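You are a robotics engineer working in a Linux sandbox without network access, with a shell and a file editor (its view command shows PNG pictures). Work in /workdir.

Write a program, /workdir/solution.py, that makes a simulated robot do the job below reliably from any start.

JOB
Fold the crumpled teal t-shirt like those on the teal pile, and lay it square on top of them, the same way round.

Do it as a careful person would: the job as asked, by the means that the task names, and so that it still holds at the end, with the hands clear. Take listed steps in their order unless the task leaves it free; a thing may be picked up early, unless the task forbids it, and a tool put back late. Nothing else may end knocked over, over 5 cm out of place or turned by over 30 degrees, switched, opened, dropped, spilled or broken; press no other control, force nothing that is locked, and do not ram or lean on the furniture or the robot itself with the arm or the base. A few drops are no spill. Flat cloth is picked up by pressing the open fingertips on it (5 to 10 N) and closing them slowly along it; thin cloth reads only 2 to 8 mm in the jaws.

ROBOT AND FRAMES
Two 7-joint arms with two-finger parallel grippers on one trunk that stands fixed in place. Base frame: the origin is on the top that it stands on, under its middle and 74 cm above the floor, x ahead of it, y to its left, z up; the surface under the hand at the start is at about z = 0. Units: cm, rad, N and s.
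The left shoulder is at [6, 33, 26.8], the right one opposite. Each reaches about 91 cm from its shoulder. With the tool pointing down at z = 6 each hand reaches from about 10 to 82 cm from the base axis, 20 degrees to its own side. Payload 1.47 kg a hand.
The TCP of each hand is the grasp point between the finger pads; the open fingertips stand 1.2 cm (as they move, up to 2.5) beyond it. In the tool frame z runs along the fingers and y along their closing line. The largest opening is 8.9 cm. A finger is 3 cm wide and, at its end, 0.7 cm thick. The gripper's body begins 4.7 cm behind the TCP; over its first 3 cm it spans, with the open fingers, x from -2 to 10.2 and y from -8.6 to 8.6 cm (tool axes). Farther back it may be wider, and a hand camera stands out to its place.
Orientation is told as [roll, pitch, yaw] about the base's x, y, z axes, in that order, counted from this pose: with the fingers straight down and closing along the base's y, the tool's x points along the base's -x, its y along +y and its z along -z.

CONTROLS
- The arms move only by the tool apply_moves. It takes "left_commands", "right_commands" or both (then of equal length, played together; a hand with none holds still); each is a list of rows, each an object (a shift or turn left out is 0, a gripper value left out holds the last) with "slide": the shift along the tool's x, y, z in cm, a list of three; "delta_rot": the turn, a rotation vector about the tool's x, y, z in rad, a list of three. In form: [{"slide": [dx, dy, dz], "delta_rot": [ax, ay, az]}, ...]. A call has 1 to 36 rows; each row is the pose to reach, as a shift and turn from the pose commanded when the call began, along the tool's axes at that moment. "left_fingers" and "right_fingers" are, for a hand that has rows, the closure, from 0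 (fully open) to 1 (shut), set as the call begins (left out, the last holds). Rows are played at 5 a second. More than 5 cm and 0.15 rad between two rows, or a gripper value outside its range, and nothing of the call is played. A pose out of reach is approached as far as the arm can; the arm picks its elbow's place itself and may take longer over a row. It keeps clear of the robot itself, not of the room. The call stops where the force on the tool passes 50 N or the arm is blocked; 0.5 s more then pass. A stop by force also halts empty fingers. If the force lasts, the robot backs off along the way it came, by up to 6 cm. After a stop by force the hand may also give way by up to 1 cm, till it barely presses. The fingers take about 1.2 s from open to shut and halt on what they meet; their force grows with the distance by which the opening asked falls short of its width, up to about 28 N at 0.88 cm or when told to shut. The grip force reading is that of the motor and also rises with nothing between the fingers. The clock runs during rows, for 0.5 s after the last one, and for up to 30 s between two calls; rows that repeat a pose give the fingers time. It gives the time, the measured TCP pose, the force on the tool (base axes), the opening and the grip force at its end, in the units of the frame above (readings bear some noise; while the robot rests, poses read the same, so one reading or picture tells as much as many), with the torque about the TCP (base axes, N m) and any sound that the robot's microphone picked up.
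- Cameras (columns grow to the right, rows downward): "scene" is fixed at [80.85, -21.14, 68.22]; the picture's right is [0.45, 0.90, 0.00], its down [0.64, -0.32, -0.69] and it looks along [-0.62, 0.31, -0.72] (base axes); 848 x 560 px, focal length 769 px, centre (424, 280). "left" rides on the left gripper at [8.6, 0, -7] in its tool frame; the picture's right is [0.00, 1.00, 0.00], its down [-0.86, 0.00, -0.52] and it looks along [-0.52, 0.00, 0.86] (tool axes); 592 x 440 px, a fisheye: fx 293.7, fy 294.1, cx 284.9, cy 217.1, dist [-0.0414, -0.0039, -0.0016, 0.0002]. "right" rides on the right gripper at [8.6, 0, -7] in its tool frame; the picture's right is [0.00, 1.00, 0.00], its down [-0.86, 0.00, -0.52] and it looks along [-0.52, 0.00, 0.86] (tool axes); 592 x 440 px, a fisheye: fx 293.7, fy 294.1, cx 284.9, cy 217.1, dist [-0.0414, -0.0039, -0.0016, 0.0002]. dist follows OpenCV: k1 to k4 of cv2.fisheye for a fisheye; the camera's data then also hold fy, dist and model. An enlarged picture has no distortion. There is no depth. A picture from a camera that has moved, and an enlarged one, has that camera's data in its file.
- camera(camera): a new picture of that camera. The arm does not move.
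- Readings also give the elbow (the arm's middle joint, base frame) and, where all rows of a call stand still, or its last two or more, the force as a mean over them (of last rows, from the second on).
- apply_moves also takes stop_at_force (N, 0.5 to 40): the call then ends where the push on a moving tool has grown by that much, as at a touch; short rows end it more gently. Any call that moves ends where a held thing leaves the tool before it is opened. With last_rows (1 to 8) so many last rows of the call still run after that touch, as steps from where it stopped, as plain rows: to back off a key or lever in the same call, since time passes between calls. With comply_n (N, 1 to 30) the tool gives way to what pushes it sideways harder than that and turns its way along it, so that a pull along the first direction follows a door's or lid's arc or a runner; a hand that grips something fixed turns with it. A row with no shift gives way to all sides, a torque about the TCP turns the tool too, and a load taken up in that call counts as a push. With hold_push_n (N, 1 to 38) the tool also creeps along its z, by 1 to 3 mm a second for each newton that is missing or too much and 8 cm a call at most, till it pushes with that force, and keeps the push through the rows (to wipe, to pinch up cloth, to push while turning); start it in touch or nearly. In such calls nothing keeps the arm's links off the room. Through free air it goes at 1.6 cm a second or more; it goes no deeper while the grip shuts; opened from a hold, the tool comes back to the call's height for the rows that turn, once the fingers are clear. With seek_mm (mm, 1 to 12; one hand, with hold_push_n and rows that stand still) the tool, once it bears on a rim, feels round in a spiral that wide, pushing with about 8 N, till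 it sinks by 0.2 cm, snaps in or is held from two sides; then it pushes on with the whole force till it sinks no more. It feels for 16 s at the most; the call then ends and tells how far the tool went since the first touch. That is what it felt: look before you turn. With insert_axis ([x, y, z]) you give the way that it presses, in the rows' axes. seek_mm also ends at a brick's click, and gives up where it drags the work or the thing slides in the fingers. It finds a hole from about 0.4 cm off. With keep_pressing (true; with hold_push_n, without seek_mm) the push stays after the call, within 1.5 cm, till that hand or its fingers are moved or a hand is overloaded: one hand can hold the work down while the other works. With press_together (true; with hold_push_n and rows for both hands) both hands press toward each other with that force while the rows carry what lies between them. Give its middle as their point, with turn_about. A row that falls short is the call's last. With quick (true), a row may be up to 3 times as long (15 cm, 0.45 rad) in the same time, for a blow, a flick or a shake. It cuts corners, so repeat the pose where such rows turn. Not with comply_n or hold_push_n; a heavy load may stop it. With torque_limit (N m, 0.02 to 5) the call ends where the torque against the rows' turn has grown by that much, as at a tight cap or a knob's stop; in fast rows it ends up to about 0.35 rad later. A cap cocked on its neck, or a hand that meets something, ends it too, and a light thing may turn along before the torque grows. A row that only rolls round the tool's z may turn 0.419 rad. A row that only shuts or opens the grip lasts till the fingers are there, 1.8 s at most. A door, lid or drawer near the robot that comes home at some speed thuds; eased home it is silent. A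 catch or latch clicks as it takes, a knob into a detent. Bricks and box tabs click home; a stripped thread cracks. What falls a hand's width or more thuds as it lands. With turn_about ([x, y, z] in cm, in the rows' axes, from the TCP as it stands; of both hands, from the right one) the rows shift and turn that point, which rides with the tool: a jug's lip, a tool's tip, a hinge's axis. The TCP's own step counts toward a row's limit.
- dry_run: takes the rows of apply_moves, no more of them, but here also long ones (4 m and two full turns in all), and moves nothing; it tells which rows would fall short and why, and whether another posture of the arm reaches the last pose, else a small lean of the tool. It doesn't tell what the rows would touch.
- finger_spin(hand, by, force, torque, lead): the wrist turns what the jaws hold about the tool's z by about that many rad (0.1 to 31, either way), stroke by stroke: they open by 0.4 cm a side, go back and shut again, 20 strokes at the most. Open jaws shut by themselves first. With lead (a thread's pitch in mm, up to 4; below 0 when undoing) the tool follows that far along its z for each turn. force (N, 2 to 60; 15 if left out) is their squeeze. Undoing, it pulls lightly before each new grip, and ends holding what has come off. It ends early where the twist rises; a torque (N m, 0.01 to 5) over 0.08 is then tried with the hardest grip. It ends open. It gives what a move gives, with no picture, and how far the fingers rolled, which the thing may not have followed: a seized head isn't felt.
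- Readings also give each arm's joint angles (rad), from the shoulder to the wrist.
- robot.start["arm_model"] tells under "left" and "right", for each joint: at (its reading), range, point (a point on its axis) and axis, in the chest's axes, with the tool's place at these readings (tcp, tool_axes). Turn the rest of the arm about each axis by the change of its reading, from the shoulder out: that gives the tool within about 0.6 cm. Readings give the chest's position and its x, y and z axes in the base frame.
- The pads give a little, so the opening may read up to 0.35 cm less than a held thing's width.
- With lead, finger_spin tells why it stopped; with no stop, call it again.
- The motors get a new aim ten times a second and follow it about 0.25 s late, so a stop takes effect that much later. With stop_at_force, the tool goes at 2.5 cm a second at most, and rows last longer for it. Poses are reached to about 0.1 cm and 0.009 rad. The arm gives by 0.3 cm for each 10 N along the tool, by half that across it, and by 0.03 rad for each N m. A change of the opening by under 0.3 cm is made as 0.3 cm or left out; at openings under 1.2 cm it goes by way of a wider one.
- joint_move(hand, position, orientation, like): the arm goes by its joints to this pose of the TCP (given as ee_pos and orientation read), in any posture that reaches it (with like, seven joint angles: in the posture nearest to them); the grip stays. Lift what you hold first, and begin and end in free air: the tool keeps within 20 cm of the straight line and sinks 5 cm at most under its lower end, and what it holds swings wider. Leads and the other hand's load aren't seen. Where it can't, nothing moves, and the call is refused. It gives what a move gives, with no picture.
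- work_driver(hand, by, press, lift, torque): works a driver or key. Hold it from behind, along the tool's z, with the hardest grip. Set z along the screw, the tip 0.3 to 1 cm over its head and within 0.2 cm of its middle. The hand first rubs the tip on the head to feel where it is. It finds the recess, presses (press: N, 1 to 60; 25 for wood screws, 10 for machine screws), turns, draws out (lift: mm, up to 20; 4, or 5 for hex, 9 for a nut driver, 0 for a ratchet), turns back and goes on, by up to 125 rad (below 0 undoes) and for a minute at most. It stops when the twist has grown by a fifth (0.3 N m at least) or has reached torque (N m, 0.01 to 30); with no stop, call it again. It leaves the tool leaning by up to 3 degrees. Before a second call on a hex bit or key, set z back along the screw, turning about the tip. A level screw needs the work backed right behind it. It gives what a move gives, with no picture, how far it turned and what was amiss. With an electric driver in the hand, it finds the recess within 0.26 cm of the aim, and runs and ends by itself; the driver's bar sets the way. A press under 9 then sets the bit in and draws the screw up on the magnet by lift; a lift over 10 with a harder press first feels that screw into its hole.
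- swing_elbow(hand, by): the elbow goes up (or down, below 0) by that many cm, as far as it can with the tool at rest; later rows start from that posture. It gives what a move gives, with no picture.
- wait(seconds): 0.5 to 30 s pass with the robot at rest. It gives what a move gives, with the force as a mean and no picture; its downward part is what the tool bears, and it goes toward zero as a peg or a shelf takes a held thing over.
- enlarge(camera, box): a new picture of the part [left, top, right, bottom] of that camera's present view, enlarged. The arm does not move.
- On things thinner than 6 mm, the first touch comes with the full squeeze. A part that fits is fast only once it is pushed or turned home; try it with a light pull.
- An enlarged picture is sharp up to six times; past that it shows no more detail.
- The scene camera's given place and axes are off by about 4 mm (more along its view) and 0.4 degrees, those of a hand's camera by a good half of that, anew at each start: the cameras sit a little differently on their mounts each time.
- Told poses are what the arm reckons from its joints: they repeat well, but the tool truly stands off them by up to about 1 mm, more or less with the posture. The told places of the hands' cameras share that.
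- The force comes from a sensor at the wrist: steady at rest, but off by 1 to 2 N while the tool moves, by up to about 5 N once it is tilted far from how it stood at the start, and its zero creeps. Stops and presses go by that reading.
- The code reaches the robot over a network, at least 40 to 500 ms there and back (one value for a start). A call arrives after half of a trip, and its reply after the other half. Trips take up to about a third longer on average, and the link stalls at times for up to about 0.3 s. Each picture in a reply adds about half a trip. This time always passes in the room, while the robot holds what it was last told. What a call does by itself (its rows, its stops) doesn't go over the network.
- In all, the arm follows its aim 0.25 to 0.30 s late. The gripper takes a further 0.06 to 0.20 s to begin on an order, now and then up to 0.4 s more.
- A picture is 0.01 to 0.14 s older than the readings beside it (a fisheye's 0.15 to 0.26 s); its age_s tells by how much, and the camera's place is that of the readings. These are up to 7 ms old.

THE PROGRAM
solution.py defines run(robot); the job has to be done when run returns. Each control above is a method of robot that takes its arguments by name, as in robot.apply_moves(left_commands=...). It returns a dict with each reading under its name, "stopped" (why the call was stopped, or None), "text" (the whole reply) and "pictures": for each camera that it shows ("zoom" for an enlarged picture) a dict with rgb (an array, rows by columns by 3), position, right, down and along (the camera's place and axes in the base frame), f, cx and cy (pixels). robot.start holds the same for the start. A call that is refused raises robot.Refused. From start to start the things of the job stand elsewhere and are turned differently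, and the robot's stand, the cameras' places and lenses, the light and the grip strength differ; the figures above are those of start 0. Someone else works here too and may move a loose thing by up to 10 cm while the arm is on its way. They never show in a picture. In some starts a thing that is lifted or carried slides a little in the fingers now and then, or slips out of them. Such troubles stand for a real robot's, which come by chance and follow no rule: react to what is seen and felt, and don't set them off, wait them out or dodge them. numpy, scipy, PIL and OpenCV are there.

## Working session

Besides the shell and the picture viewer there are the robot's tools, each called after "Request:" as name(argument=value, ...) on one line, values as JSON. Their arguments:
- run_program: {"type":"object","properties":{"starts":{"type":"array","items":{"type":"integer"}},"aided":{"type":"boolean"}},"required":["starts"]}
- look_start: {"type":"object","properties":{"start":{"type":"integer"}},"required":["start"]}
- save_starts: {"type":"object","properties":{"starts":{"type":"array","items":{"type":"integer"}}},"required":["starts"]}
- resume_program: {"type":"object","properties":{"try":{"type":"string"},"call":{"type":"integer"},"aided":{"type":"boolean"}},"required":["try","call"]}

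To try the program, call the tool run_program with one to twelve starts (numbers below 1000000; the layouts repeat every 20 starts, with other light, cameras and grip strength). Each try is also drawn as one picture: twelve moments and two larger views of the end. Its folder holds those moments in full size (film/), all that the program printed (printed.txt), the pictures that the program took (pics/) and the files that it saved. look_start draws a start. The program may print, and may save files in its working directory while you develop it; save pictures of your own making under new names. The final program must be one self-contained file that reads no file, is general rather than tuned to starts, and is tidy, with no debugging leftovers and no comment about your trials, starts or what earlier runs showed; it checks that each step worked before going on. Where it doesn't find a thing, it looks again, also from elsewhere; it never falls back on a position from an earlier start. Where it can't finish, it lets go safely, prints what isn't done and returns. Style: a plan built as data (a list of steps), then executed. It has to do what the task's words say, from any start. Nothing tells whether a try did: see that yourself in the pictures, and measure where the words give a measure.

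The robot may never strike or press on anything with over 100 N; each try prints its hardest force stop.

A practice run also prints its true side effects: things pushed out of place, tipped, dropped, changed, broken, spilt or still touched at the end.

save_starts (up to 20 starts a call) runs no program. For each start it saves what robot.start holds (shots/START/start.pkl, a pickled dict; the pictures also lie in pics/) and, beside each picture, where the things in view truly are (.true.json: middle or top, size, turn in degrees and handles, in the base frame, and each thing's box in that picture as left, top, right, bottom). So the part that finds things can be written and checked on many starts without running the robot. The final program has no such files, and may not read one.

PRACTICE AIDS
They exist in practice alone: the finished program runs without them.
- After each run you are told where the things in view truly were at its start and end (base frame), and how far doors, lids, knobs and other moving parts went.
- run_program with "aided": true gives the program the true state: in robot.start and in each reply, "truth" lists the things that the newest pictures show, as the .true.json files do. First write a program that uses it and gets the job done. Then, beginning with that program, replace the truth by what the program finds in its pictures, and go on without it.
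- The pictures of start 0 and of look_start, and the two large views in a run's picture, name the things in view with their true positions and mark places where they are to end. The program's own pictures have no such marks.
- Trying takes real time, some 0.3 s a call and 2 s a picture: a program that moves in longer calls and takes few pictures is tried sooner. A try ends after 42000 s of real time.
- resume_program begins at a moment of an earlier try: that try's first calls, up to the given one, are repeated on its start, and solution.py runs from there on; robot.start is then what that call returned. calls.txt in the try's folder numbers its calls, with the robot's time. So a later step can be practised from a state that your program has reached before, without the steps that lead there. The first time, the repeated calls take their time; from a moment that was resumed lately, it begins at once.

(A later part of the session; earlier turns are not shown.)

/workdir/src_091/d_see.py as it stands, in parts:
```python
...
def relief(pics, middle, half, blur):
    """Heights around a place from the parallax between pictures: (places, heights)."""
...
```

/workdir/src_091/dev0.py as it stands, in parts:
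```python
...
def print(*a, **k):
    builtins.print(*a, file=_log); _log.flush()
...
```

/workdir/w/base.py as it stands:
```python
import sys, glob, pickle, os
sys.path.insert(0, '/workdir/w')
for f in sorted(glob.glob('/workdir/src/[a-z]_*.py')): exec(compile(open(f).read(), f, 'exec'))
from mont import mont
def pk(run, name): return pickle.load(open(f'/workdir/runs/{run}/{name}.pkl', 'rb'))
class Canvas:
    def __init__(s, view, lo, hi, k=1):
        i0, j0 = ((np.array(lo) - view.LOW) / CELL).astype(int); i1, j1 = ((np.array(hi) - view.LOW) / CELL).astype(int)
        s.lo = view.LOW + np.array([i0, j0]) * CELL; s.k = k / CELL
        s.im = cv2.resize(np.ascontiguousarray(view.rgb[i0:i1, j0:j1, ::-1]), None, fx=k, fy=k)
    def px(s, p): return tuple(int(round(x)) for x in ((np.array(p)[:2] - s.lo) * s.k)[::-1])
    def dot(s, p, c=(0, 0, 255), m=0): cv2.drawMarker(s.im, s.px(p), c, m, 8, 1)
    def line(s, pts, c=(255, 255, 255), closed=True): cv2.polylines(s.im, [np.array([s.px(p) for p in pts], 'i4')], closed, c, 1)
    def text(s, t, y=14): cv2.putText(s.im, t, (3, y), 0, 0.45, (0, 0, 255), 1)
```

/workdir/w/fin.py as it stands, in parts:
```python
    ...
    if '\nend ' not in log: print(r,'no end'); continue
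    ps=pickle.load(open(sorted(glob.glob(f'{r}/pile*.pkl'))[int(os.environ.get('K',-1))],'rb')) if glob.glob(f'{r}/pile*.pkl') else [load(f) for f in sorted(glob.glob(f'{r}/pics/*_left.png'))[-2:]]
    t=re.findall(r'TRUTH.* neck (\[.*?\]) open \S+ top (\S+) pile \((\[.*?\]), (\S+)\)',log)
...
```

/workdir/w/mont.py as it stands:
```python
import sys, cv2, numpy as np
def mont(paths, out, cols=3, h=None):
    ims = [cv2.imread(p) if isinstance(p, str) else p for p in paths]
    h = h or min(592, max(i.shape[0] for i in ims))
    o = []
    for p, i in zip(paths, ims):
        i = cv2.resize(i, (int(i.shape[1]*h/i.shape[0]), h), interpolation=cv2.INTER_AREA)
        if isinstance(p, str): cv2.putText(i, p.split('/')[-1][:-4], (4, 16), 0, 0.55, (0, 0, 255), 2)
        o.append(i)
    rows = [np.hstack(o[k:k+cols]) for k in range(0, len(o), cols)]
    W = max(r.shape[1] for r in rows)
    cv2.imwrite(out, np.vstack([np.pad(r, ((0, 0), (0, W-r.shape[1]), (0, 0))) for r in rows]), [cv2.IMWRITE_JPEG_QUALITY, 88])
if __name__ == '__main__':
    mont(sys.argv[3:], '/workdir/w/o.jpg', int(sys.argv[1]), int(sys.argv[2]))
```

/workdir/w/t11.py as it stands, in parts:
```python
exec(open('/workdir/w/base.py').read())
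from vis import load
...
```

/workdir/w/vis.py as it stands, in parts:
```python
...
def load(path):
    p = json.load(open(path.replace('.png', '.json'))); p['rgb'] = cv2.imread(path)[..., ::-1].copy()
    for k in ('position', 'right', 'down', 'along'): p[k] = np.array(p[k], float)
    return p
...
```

View /workdir/w/o.jpg

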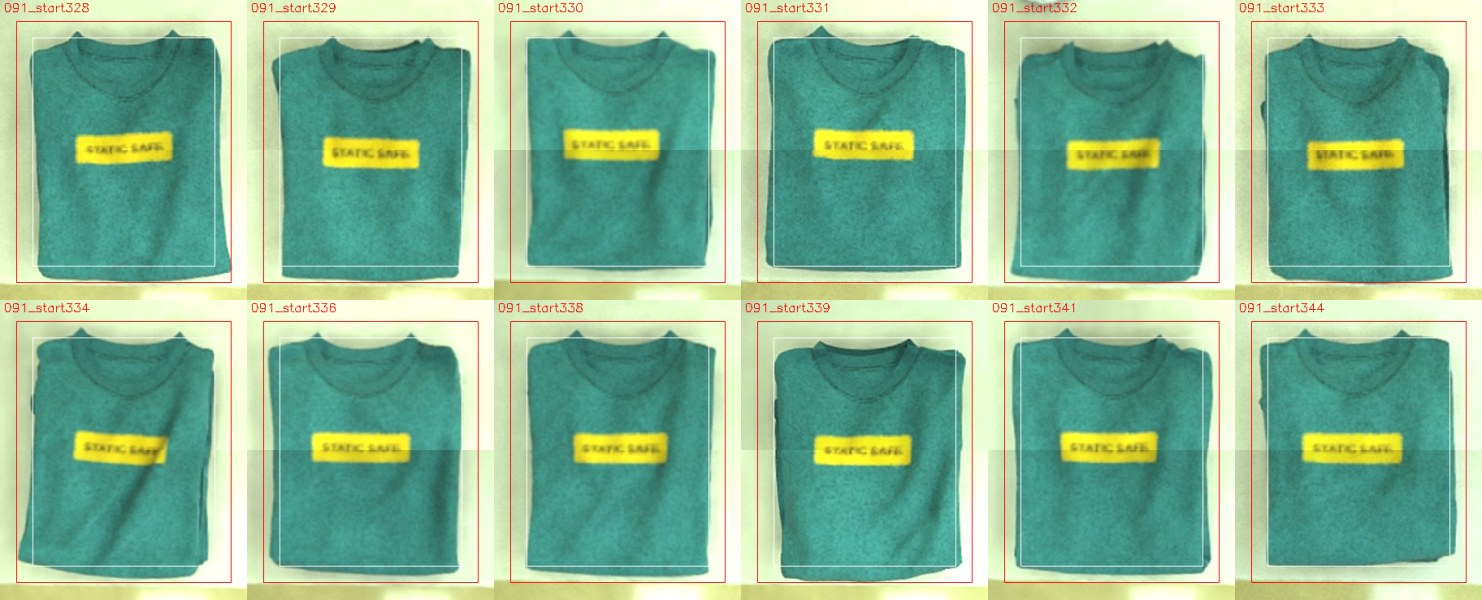

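```bash
cd /workdir && cat w/rd.py; python3 w/rd.py runs/088_* | cut -c1-220; grep TRUTH runs/088_start291/log.txt | tail -1; python3 - <<'E'
import json
d=json.load(open('/workdir/shots/0/pics/000_scene.true.json'))
for t in (d if isinstance(d,list) else d['things']): print(t)
E
grep -h "^label\|^dragged\|^pile" runs/091_start3{28,32,33,39,44}/log.txt | cut -c1-150
```

```text
"""rd.py runs: truth before/after the redraw, relative to the pile"""
import re,sys,numpy as np
for r in sys.argv[1:]:
    log=open(f'{r}/log.txt').read()
    t=re.findall(r'TRUTH packet (\[\[.*?\]\]) neck (\[.*?\]) open \S+ top (\S+) pile \((\[.*?\]), (\S+)\) box (\[\[.*?\]\]) (\[.*\])',log)
    lab=re.findall(r'\nlabel \[\s*(\S+)\s+(\S+)\s*\] (\S+)',log); ch=re.findall(r'collar height (\S+)',log)[2:]
    if not t: continue
    g=re.search(r'== lay_down_packet\n(?:back.*\n)?.*? w(\S+) .*? w(\S+) ',log).groups(); s=r[-3:]+' g%s/%s'%g
    for k,x in enumerate(t):
        own,neck,top,c,yaw,box,cen=map(eval,x); a=np.radians(yaw-90); R=np.array([[np.cos(a),-np.sin(a)],[np.sin(a),np.cos(a)]])
        L=lambda p:(np.array(p)[...,:2]-c[:2])@R
        b=L(box); far=b[b[:,0]>0]; far=far[np.argsort(far[:,1])]; h=L(own)[:2,0]
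        s+=' | hem %.1f %.1f neck %.1f fold %.1f %.1f lab %.1f c%s'%(*h,L(neck)[0],*far[:,0],float(lab[k][0]),ch[k])
    print(s)
290 g0.87/0.81 | hem -8.8 -7.0 neck -9.9 fold 21.5 21.7 lab 2.1 c6.4 | hem -8.9 -6.9 neck -12.9 fold 20.6 20.9 lab -0.6 c5.8
291 g0.8/0.8 | hem -9.6 -8.8 neck -11.8 fold 20.1 20.9 lab 3.5 c6.4 | hem -9.4 -8.6 neck -16.0 fold 19.3 18.3 lab -0.7 c5.6
292 g0.79/1.03 | hem -10.5 -8.1 neck -8.1 fold 14.9 22.1 lab 2.8 c6.6 | hem -13.1 -8.3 neck -14.0 fold 13.4 18.6 lab -1.7 c7.4 | hem -13.2 -8.5 neck -14.7 fold 13.4 18.2 lab -1.7 c6.2
293 g0.99/0.92 | hem -11.8 -7.9 neck -12.4 fold 18.3 19.8 lab 2.8 c6.6 | hem -11.6 -7.9 neck -16.1 fold 16.8 18.3 lab -0.9 c5.8
294 g0.77/0.6 | hem -7.2 -8.3 neck -12.5 fold 20.6 19.9 lab 2.2 c5.8 | hem -7.3 -8.4 neck -16.0 fold 19.0 18.5 lab -1.4 c4.8
295 g1.12/0.8 | hem -11.2 -10.7 neck -11.5 fold 17.8 20.0 lab 2.2 c6.4 | hem -11.0 -10.6 neck -16.6 fold 16.6 17.6 lab -1.4 c5.4
296 g0.79/0.63 | hem -9.1 -7.7 neck -11.5 fold 20.7 20.7 lab 3.4 c6.8 | hem -9.0 -7.6 neck -15.5 fold 19.5 19.6 lab -0.9 c5.6
298 g0.65/0.73 | hem -9.4 -8.5 neck -12.1 fold 20.0 21.5 lab 4.0 c5.8 | hem -9.2 -8.0 neck -16.4 fold 18.5 18.3 lab -0.7 c5.4
299 g0.81/0.76 | hem -10.0 -10.4 neck -10.7 fold 19.7 20.3 lab 3.5 c5.8 | hem -9.9 -10.5 neck -16.8 fold 17.3 17.7 lab -2.1 c4.8
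304 g0.7/0.81 | hem -6.8 -6.5 neck -13.0 fold 17.8 18.8 lab 2.2 c5.8 | hem -6.7 -6.5 neck -16.1 fold 17.3 16.1 lab -0.8 c5.2
307 g0.68/0.72 | hem -12.1 -8.8 neck -12.1 fold 19.2 20.3 lab 2.7 c6.2 | hem -12.0 -8.9 neck -15.2 fold 17.8 19.2 lab -0.7 c5.6
   TRUTH  [[32.7, 38.9, 4.4], [33.2, 54.7, 4.7], [42.3, 44.3, 4.9], [38.6, 47.5, 5.5]] neck [26.0, 44.5, 4.1] open 0.29 top 8.1 pile ([42.0, 44.9, 2.9], 91.0) box [[26.0, 57.4, 5.4], [28.3, 31.1, 6.0], [61.5, 32.8, 4.4], [60.0, 60.5, 6.3]] [45.3, 45.2, 5.3]
{'name': 'teal t-shirt', 'centre': [47.2, 4.0, 2.0], 'corners': [[39.0, -19.0, 2.1], [48.1, -24.1, 0.8], [59.2, 25.9, 0.7], [51.1, 24.6, 1.9]], 'top_z': 8.9, 'own_corners': [[60.3, 6.1, 0.2], [56.1, 9.0, 0.2], [55.6, 5.8, 0.5], [50.9, 10.1, 6.8]], 'lies_open': 0.26, 'neck': [44.0, -20.5, 0.8], 'box': [215, 341, 751, 560]}
{'name': 'folded teal t-shirt', 'centre': [47.0, 45.0, 2.9], 'size': [28.6, 37.2, 2.0], 'yaw': 91.0, 'tilt': 0, 'foot_top_z': [2.0, 3.9], 'box': [636, 187, 848, 459]}
{'name': 'folded teal t-shirt', 'centre': [46.4, 45.7, 0.9], 'size': [28.6, 37.2, 2.0], 'yaw': 89.0, 'tilt': 0, 'foot_top_z': [-0.4, 2.2], 'box': [641, 263, 848, 470]}
pile Frame(origin=array([42.4, 50.1]), u=array([1., 0.])) 35.599998474121094 28.600006103515625 3.4 bench Frame(origin=array([43.5, 26. ]), u=array([1
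label [ 3.87 -0.05] 0.9 abs [ 4.21 -0.19]
dragged 0.0
label [-1.06  0.08] 2.7 abs [-0.72 -0.05]
pile Frame(origin=array([37.8, 44.7]), u=array([1., 0.])) 35.19999885559082 28.199996948242188 3.2 bench Frame(origin=array([43.4, 25.1]), u=array([1.
label [3.22 0.53] -2.6 abs [3.59 0.52]
dragged 0.0
label [-0.52  0.62] 3.1 abs [-0.14  0.62]
pile Frame(origin=array([47.4, 44.7]), u=array([1., 0.])) 35.19999885559082 28.199996948242188 3.8 bench Frame(origin=array([43.5, 25.1]), u=array([1.
label [3.09 0.19] 3.1 abs [3.52 0.11]
dragged -0.0
label [-0.06 -0.04] 2.2 abs [ 0.37 -0.13]
pile Frame(origin=array([42.4, 49.8]), u=array([1., 0.])) 35.59999084472656 28.399993896484375 3.2 bench Frame(origin=array([43.5, 26. ]), u=array([1.
label [ 3.14 -0.93] 0.6 abs [ 3.57 -1.08]
dragged 0.0
label [-0.8  -0.08] 1.2 abs [-0.37 -0.23]
pile Frame(origin=array([47.1, 49.8]), u=array([1., 0.])) 35.79998970031738 28.399993896484375 3.2 bench Frame(origin=array([43.5, 26. ]), u=array([1.
label [ 3.65 -1.78] -2.7 abs [ 4.12 -1.85]
dragged -0.2
label [-0.78 -0.65] 0.2 abs [-0.3  -0.72]
```

```bash
cd /workdir && for r in runs/088_* runs/086_*; do echo -n "$(basename $r | tail -c4):"; grep TRUTH $r/log.txt | grep -o "top [0-9.]*" | awk '{printf " %s",$2}'; echo; done; cat > w/hh.py <<'E'
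"""hh.py runs: height maps of the final packet"""
exec(open('/workdir/w/base.py').read())
ims=[]
for r in sys.argv[1:]:
    ps=pickle.load(open(sorted(glob.glob(f'{r}/pile*.pkl'))[int(os.environ.get('K',-1))],'rb'))
    c=np.array({1:(42,35),4:(47,50),7:(47,35),8:(42,50),16:(42,50),19:(42,50),11:(42,45),12:(37,45),18:(47,50)}.get(int(r.split('start')[1])%20,(47,45)),float)
    xy,h=relief(ps,c,21,0.8)
    im=cv2.applyColorMap(np.clip((h-4)/5*255,0,255).astype('u1'),cv2.COLORMAP_JET)[:,40:-40].copy(); cv2.putText(im,r[-3:],(4,14),0,0.5,(255,255,255),1); ims.append(im)
mont(ims,'/workdir/w/o.jpg',6,300)
E
python3 w/hh.py runs/091_*
```

```text
290: 8.9 71.0 16.0 3.8 2.9 3.4 3.3 5.1 5.9 29.6 7.6 7.6 8.3 8.3
291: 8.9 71.5 15.7 4.9 2.5 3.7 3.9 5.4 6.0 29.7 8.2 8.2 8.1 8.1
292: 8.9 71.5 15.6 4.1 3.4 3.2 3.6 5.7 6.1 29.6 8.9 8.9 10.1 9.8 9.8
293: 8.9 70.9 15.8 4.2 3.5 3.6 3.6 5.2 5.8 30.2 8.2 8.2 7.8 7.8
294: 8.9 70.6 16.2 3.6 3.4 4.1 3.5 5.7 5.3 30.3 8.1 8.1 7.9 7.9
295: 8.9 71.3 16.3 3.4 2.5 3.4 3.5 5.2 4.9 29.5 9.0 9.0 7.9 7.9
296: 8.9 70.9 15.6 5.1 2.5 3.5 2.8 4.8 5.2 29.8 8.1 8.1 8.0 8.0
298: 8.9 71.4 16.1 4.5 3.3 3.0 3.2 6.1 5.2 29.4 7.9 7.9 8.0 8.0
299: 8.9 71.7 16.2 4.0 2.7 2.9 3.0 5.0 5.2 30.1 9.4 9.4 7.4 7.4
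301: 8.9 71.4 16.5 3.5 5.3 5.1 5.9 5.7
304: 8.9 71.7 16.3 4.0 3.6 3.5 3.8 6.3 6.7 29.2 8.9 8.9 8.7 8.7
307: 8.9 70.6 15.6 4.9 3.0 3.1 3.0 4.7 5.1 29.4 7.7 7.7 8.1 8.1
272: 8.9 71.2 16.5 5.9 3.5 2.8 3.3 5.0 5.1 5.1 5.2 28.6 10.5 8.2 8.2 8.2 8.3 8.6 8.6
274: 8.9 71.1 15.8 3.8 3.1 3.7 3.1 5.9 5.3 5.3 6.1 28.5 7.9 7.9 7.9 7.6 8.1 8.1
275: 8.9 71.0 15.4 3.9 3.1 3.7 3.4 4.6 5.5 5.5 5.5 27.9 8.2 8.2 8.2 7.2 7.7 7.7
276: 8.9 71.5 15.3 4.2 3.9 3.9 3.9 5.1 5.7 5.7 5.7 28.5 9.5 9.1 9.2 9.2 8.9 8.2 8.2
278: 8.9 70.9 16.1 4.3 3.5 4.6 4.2 6.0 6.0 6.0 7.3 29.0 8.9 8.9 8.9 9.7 9.2 9.2
279: 8.9 71.2 16.2 4.6 3.6 3.1 3.0 5.8 5.5 5.5 5.5 27.3 7.7 7.7 7.7 7.5 7.5 7.5
280: 8.9 70.9 16.1 3.9 3.2 3.8 3.8 5.0 5.3 5.3 6.4 27.9 10.1 7.8 7.8 7.8 9.0 8.3 8.3
281: 8.9 71.4 15.9 3.7 2.4 3.1 2.8 5.0 4.8 4.8 5.3 28.2 8.0 8.1 8.1 8.1 9.1 7.6 7.6
283: 8.9 70.9 16.0 4.5 3.1 3.6 3.7 5.9 5.8 5.8 5.8 28.3 7.8 7.8 7.8 7.7 7.9 7.9
284: 8.9 71.6 16.3 4.0 3.2 3.9 3.4 5.5 5.8 5.8 5.7 27.5 9.7 9.4 9.4 9.4 9.4 8.9 8.9
287: 8.9 70.9 15.7 4.6
289: 8.9 71.1 15.5 4.0 2.7 3.0 2.8 5.2 5.0 5.0 5.4 28.2 8.8 12.9 8.2 8.2 7.6 8.0 8.0
```

View /workdir/w/o.jpg

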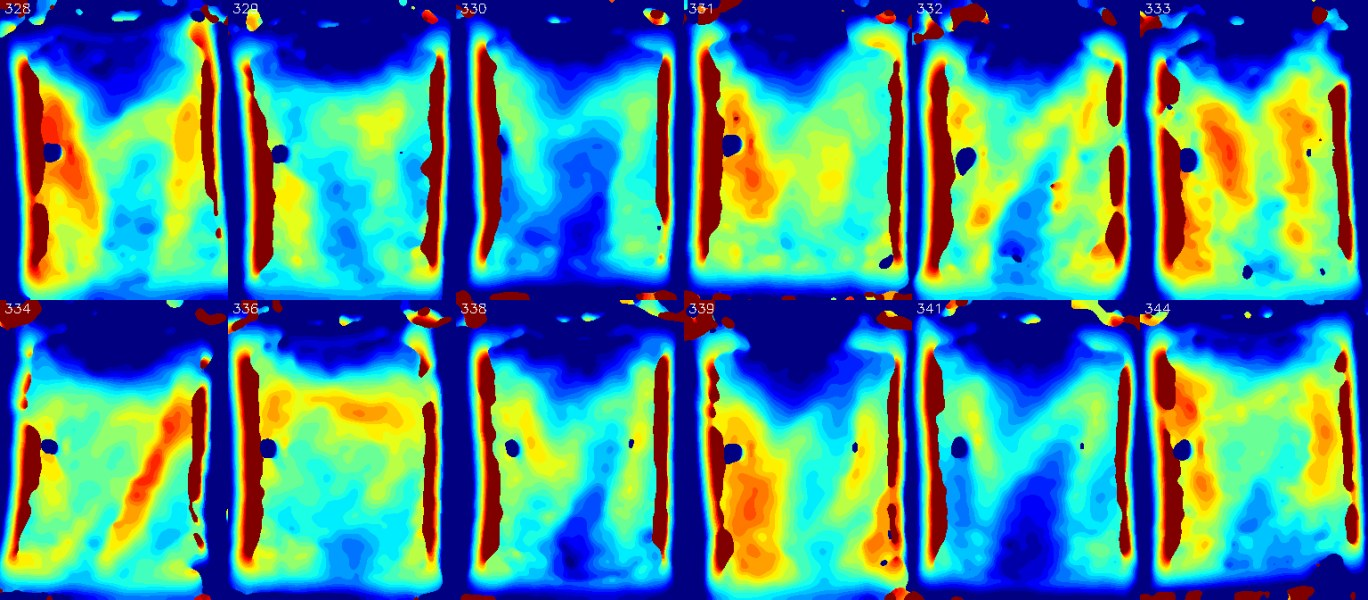

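View /workdir/runs/091_start334/film.png

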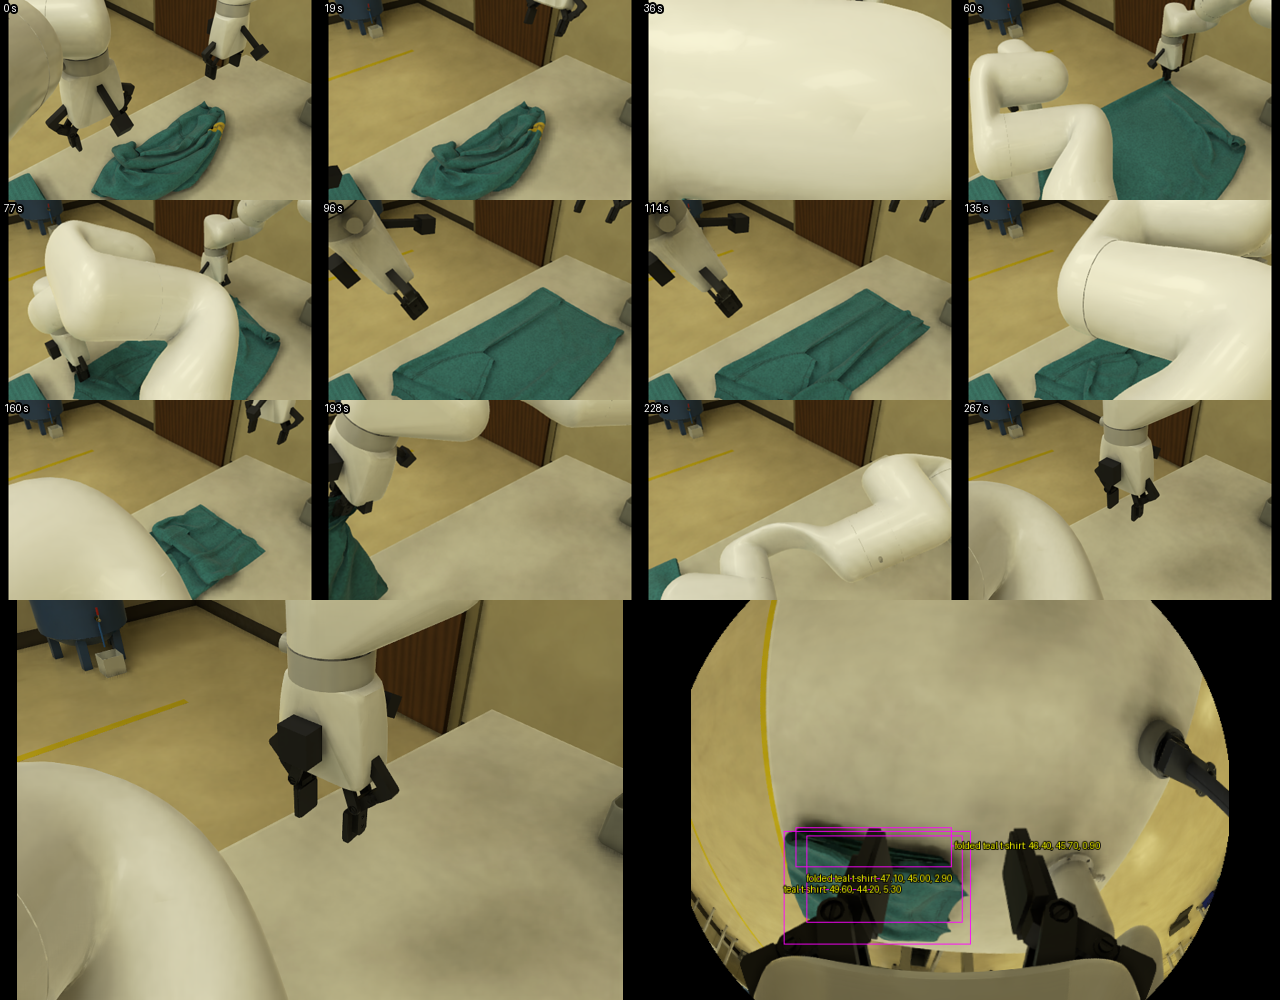

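```bash
cd /workdir; diff -r src src_091 && echo same; ls runs | tail -2; K=-2 python3 w/fin.py runs/091_* | cut -c1-100
```

```text
same
091_start341
091_start344
091_start328 u -16.9..20.9 (37.8) v -13.4..15.5 (28.9) fill 0.91 h [4.8 6.6 7.4] top 0 neck None
091_start329 u -16.5..20.5 (37.0) v -13.2..13.8 (27.0) fill 0.93 h [4.8 6.2 7. ] top 0 neck None
091_start330 u -16.9..19.4 (36.2) v -13.6..14.4 (28.0) fill 0.92 h [5.  5.8 6.6] top 0 neck None
091_start331 u -17.4..19.8 (37.1) v -15.1..15.1 (30.2) fill 0.91 h [5.4 6.6 7.4] top 0 neck None
091_start332 u -16.2..21.0 (37.2) v -14.9..14.1 (29.0) fill 0.91 h [5.2 6.2 7.2] top 0 neck None
091_start333 u -16.9..20.6 (37.5) v -14.9..13.9 (28.8) fill 0.89 h [5.6 7.  7.8] top 0 neck None
091_start334 u -16.6..20.9 (37.5) v -16.1..13.5 (29.6) fill 0.85 h [5.4 6.6 7.4] top 0 neck None
091_start336 u -16.6..19.9 (36.5) v -15.0..13.5 (28.5) fill 0.91 h [5.6 6.4 7.2] top 0 neck None
091_start338 u -16.9..20.1 (37.0) v -13.8..14.0 (27.8) fill 0.91 h [4.8 6.  7. ] top 0 neck None
091_start339 u -16.8..21.0 (37.8) v -13.9..14.6 (28.5) fill 0.90 h [4.2 6.2 7.2] top 0 neck None
091_start341 u -17.0..19.6 (36.6) v -14.6..14.9 (29.5) fill 0.92 h [4.8 5.8 6.6] top 0 neck None
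091_start344 u -17.1..19.4 (36.5) v -15.4..13.9 (29.2) fill 0.92 h [5.8 7.  7.8] top 0 neck None
```

View /workdir/w/o.jpg

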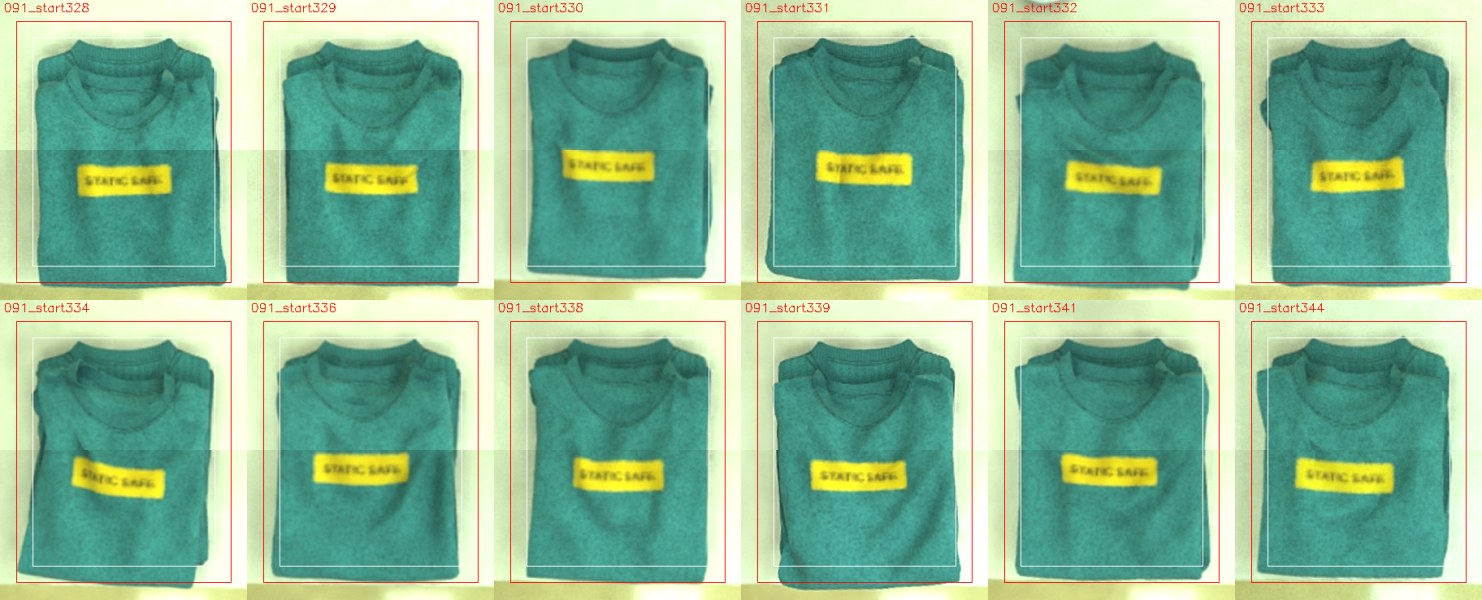

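```bash
cd /workdir && for n in $(seq -w 066 089); do d=$(ls -d runs/${n}_* 2>/dev/null| head -1); [ -f "$d/solution.py" ] && echo $n $(ls -d runs/${n}_* | wc -l) $(grep -o " stop=[0-9.]*\| clear=[0-9.]*\| label=[-0-9.]*\| turn=[-0-9.]*\| drop=[-0-9.]*" $d/solution.py | tr '\n' ' ') "|" $(grep -A1 "^def vary" $d/solution.py | tail -1 | cut -c1-100); done; python3 w/rd.py runs/086_* runs/082_* | cut -c1-140; for r in runs/091_*; do echo -n "$(basename $r | tail -c4) "; sed -n '/== lay_down_packet/,/== tip_collar/p' $r/log.txt | grep "^#" | tail -2 | sed -E 's/#[0-9]+ t=[0-9]+ apply //; s/ o[^ ]+//g; s/ (w|g|j|e)[^ ]+//g' | tr '\n' ';'; sed -n '/== draw_shoulders/,/== check_sq/p' $r/log.txt | grep -o " w0\.[0-9]*" | tr -d '\n'; echo; done
```

```text
066 1 label=-1.6 stop=24.5 drop=27 turn=-1 | pass
067 1 label=-1.6 stop=24.5 drop=27 turn=-1 | pass
068 1 label=-1.6 stop=24.5 drop=27 turn=-1 | pass
069 1 label=-1.6 stop=24.5 drop=27 turn=-1 | pass
070 1 label=-1.6 stop=24.5 drop=27 turn=-1 | pass
071 1 label=-1.6 stop=24.5 drop=27 turn=-1 | pass
072 1 label=-1.6 stop=24.5 drop=27 turn=-1 | pass
073 1 label=-1.6 stop=24.5 drop=27 turn=-1 | pass
074 1 label=-1.6 stop=24.5 drop=27 turn=-1 | pass
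075 1 label=-1.6 stop=24.5 drop=27 turn=-1 | pass
076 1 label=-1.6 stop=24.5 drop=27 turn=-1 | pass
077 1 label=-1.6 stop=24.5 drop=27 turn=-1 | pass
078 1 label=-1.6 stop=24.5 drop=27 turn=-1 | pass
079 1 label=-1.6 stop=24.5 drop=27 turn=-1 | pass
080 1 label=-1.6 stop=24.5 drop=27 turn=-1 | pass
081 1 label=-1.6 stop=24.5 drop=27 turn=-1 | pass
082 12 label=-1.6 stop=24.5 drop=27 turn=-1 | P["keep"] = START % 2
083 1 label=-1.6 stop=24.5 drop=27 turn=-1 | pass
084 1 label=-1.6 stop=24.5 drop=27 turn=-1 | pass
085 1 label=-1.6 stop=24.5 drop=27 turn=-1 | pass
086 12 label=-1.6 stop=24.5 drop=27 turn=-1 | P["tip"] = (START // 2) % 2
088 12 clear=3.1 label=-1.6 stop=24.5 drop=27 turn=-1 | P["skew"] = (0.3, 0.23)[START % 2]
089 12 clear=3.1 label=-1.6 stop=24.5 drop=27 turn=-1 | P["late"] = 1.5; P["early"] = (-1, 1)[START % 2]
272 g0.76/0.84 | hem -12.0 -10.2 neck -12.6 fold 18.9 20.8 lab 2.8 c4.8 | hem -11.8 -13.4 neck -15.7 fold 17.4 17.0 lab -0.8 c5.4
274 g0.87/0.97 | hem -12.7 -7.9 neck -11.5 fold 18.0 20.6 lab 3.1 c6.6 | hem -15.8 -10.3 neck -15.4 fold 14.7 16.9 lab -1.5 c7.0
275 g0.66/0.66 | hem -10.5 -9.3 neck -12.1 fold 18.9 21.1 lab 3.1 c6.2 | hem -10.3 -8.5 neck -15.9 fold 17.3 18.7 lab -1.0 c5.6
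276 g1.04/0.84 | hem -11.3 -12.3 neck -13.4 fold 19.8 16.0 lab 0.8 c6.4 | hem -12.2 -14.5 neck -17.3 fold 18.0 12.9 lab -3.1 c6.6
278 g0.65/0.81 | hem -13.2 -9.5 neck -10.6 fold 17.5 17.0 lab 3.2 c7.0 | hem -18.2 -11.7 neck -15.6 fold 12.9 14.9 lab -1.7 c7.0
279 g0.64/0.77 | hem -9.7 -9.1 neck -11.7 fold 20.0 21.2 lab 3.8 c6.4 | hem -9.5 -9.0 neck -16.4 fold 18.3 19.0 lab -1.2 c5.2
280 g0.8/0.8 | hem -12.4 -9.1 neck -13.0 fold 17.7 20.5 lab 0.7 c5.4 | hem -11.9 -8.8 neck -15.7 fold 16.9 19.8 lab -1.8 c5.0
281 g0.77/0.77 | hem -12.1 -10.1 neck -11.9 fold 19.8 17.4 lab 2.2 c5.8 | hem -18.1 -11.8 neck -17.2 fold 13.5 16.6 lab -2.2 c5.4
283 g0.76/0.71 | hem -11.2 -8.6 neck -12.5 fold 19.5 20.3 lab 2.1 c6.0 | hem -10.8 -8.5 neck -15.3 fold 18.8 18.8 lab -0.8 c5.4
284 g0.64/0.79 | hem -9.8 -9.6 neck -12.6 fold 18.9 17.1 lab 1.9 c5.6 | hem -9.7 -9.7 neck -15.8 fold 18.0 15.0 lab -1.5 c5.4
289 g0.73/0.91 | hem -11.4 -7.8 neck -12.6 fold 19.6 19.5 lab 1.6 c5.8 | hem -11.2 -7.5 neck -15.1 fold 18.2 18.9 lab -0.9 c6.2
260 g0.8/0.8 | hem -10.7 -8.3 neck -11.5 fold 19.5 19.9 lab 3.4 c5.2 | hem -10.4 -8.2 neck -15.3 fold 17.9 18.1 lab -0.5 c4.8
261 g0.76/0.84 | hem -11.1 -8.3 neck -12.5 fold 18.5 19.4 lab 2.4 c6.2 | hem -10.7 -7.9 neck -15.6 fold 17.6 17.9 lab -0.5 c5.8
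262 g0.88/0.8 | hem -9.5 -9.9 neck -6.3 fold 20.5 20.9 lab 3.6 c6.4 | hem -9.6 -7.7 neck -16.6 fold 17.1 18.6 lab -1.3 c4.8
263 g1.0/0.81 | hem -9.7 -11.0 neck -6.5 fold 19.2 19.7 lab 3.4 c7.0 | hem -7.9 -10.1 neck -10.8 fold 19.2 19.8 lab 3.5 c7.0 | hem -8.2 -9.5
264 g0.73/0.68 | hem -10.8 -6.8 neck -12.4 fold 19.0 17.0 lab 2.7 c6.0 | hem -10.7 -6.7 neck -15.1 fold 19.0 15.0 lab 0.0 c5.4
266 g0.88/0.88 | hem -10.4 -9.1 neck -5.2 fold 20.4 19.9 lab 2.8 c6.6 | hem -10.0 -8.3 neck -16.0 fold 18.5 18.3 lab -1.2 c6.6
267 g0.99/0.72 | hem -11.4 -9.7 neck -5.5 fold 17.6 19.7 lab 1.5 c7.8 | hem -14.2 -12.2 neck -13.9 fold 15.3 16.7 lab -1.5 c7.6
268 g0.92/0.68 | hem -9.0 -8.6 neck -5.7 fold 20.6 18.2 lab 4.0 c6.2 | hem -8.0 -8.2 neck -15.3 fold 18.6 16.9 lab -0.7 c4.8
270 g0.68/0.84 | hem -10.8 -9.5 neck -12.0 fold 20.4 19.9 lab 2.7 c6.0 | hem -10.8 -9.5 neck -15.4 fold 17.9 18.4 lab -1.0 c6.0
271 g0.74/0.82 | hem -10.2 -8.2 neck -11.1 fold 19.0 20.0 lab 3.6 c5.2 | hem -9.9 -8.1 neck -15.7 fold 17.2 18.9 lab -0.2 c4.8
273 g0.81/0.81 | hem -8.5 -7.8 neck -12.0 fold 20.1 21.1 lab 2.5 c6.2 | hem -8.3 -7.6 neck -15.0 fold 18.7 20.2 lab -0.9 c5.8
328 60.1,62.1,28.9 F0.4,-1.9,-0.3 | 58.8,37.3,25.1 F0.6,-1.7,3.1;34.6,61.7,8.9 F1.0,-0.5,0.2 | 34.9,38.0,8.8 F1.3,-0.7,1.4; w0.4 w0.23 w0.36 w0.2
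329 65.1,56.9,28.9 F0.0,-1.2,-0.2 | 64.0,32.4,26.0 F5.2,4.4,-1.2;39.8,57.0,8.8 F1.1,-0.2,0.7 | 39.6,33.4,9.0 F2.9,1.6,-0.3; w0.23 w0.23 w0.23 w0.23
330 64.7,56.8,28.8 F0.4,-2.5,-0.5 | 63.6,32.1,26.1 F-0.8,1.8,-0.5;39.2,56.9,8.9 F0.8,-1.0,-0.2 | 39.2,33.3,8.9 F0.3,0.3,0.8; w0.27 w0.33 w0.27 w0.27
331 59.9,57.0,28.8 F-0.4,-2.0,-0.4 | 59.0,32.5,27.0 F0.4,1.8,-0.6;34.4,57.0,8.9 F0.4,-0.9,0.2 | 34.5,33.6,8.9 F0.6,0.8,0.6; w0.23 w0.29 w0.23 w0.29
332 55.4,56.4,28.9 F-0.1,-1.6,0.1 | 54.7,32.0,27.5 F0.2,1.7,-0.8;30.1,56.4,8.8 F1.2,-1.5,1.5 | 30.1,33.1,9.1 F1.3,1.1,0.6; w0.24 w0.24 w0.24 w0.24
333 65.2,56.5,28.9 F0.0,-1.0,-0.5 | 64.2,31.9,26.0 F1.0,0.8,0.2;39.9,56.5,8.9 F0.8,-0.6,0.5 | 39.8,33.0,8.9 F1.1,0.2,0.1; w0.2 w0.24 w0.2 w0.24
334 65.2,56.6,28.9 F-0.3,-0.8,-0.8 | 64.1,32.0,25.9 F0.0,1.0,-1.0;39.8,56.5,8.8 F0.5,0.0,-0.1 | 39.9,33.0,8.9 F2.3,0.0,1.9; w0.0 w0.21 w0.21 w0.21 w0.21 w0.0 w0.21 w0.21 w0.21 w0.21 w0.0 w0.21 w0.21 w0.21 w0.21 w0.21 w0.21 w0.21 w0.21
336 60.1,61.4,28.9 F-0.2,-0.8,1.1 | 59.0,36.7,25.7 F0.5,1.1,-1.4;34.7,61.5,8.9 F0.7,0.0,1.7 | 34.5,37.7,8.9 F1.0,0.5,0.9; w0.36 w0.23 w0.33 w0.23
338 62.6,62.0,28.9 F-0.8,-2.6,-0.5 | 59.0,37.3,24.8 F0.5,2.3,-1.0;39.3,62.1,8.9 F1.0,-0.8,0.4 | 39.2,38.2,8.8 F1.7,0.3,1.8; w0.32 w0.19 w0.32 w0.19
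339 60.0,61.6,28.9 F-0.3,-2.4,-0.8 | 59.0,36.9,25.5 F-0.1,1.4,-1.0;34.6,61.8,8.9 F1.1,-0.5,-0.1 | 34.6,38.0,8.7 F1.0,0.1,0.3; w0.28 w0.2 w0.28 w0.2
341 59.6,46.7,28.8 F-0.4,-1.1,-0.3 | 59.1,22.9,28.3 F0.7,0.6,-0.9;34.3,46.9,9.0 F0.4,-0.7,0.3 | 34.2,23.6,9.0 F1.4,0.3,1.3; w0.23 w0.2 w0.23 w0.2
344 63.4,61.5,28.8 F-0.2,-3.3,-0.5 | 59.7,36.8,24.7 F0.0,4.1,-1.0;39.4,61.5,8.8 F1.0,-0.7,0.2 | 39.4,37.6,8.6 F0.2,1.4,0.5; w0.24 w0.21 w0.24 w0.21
```

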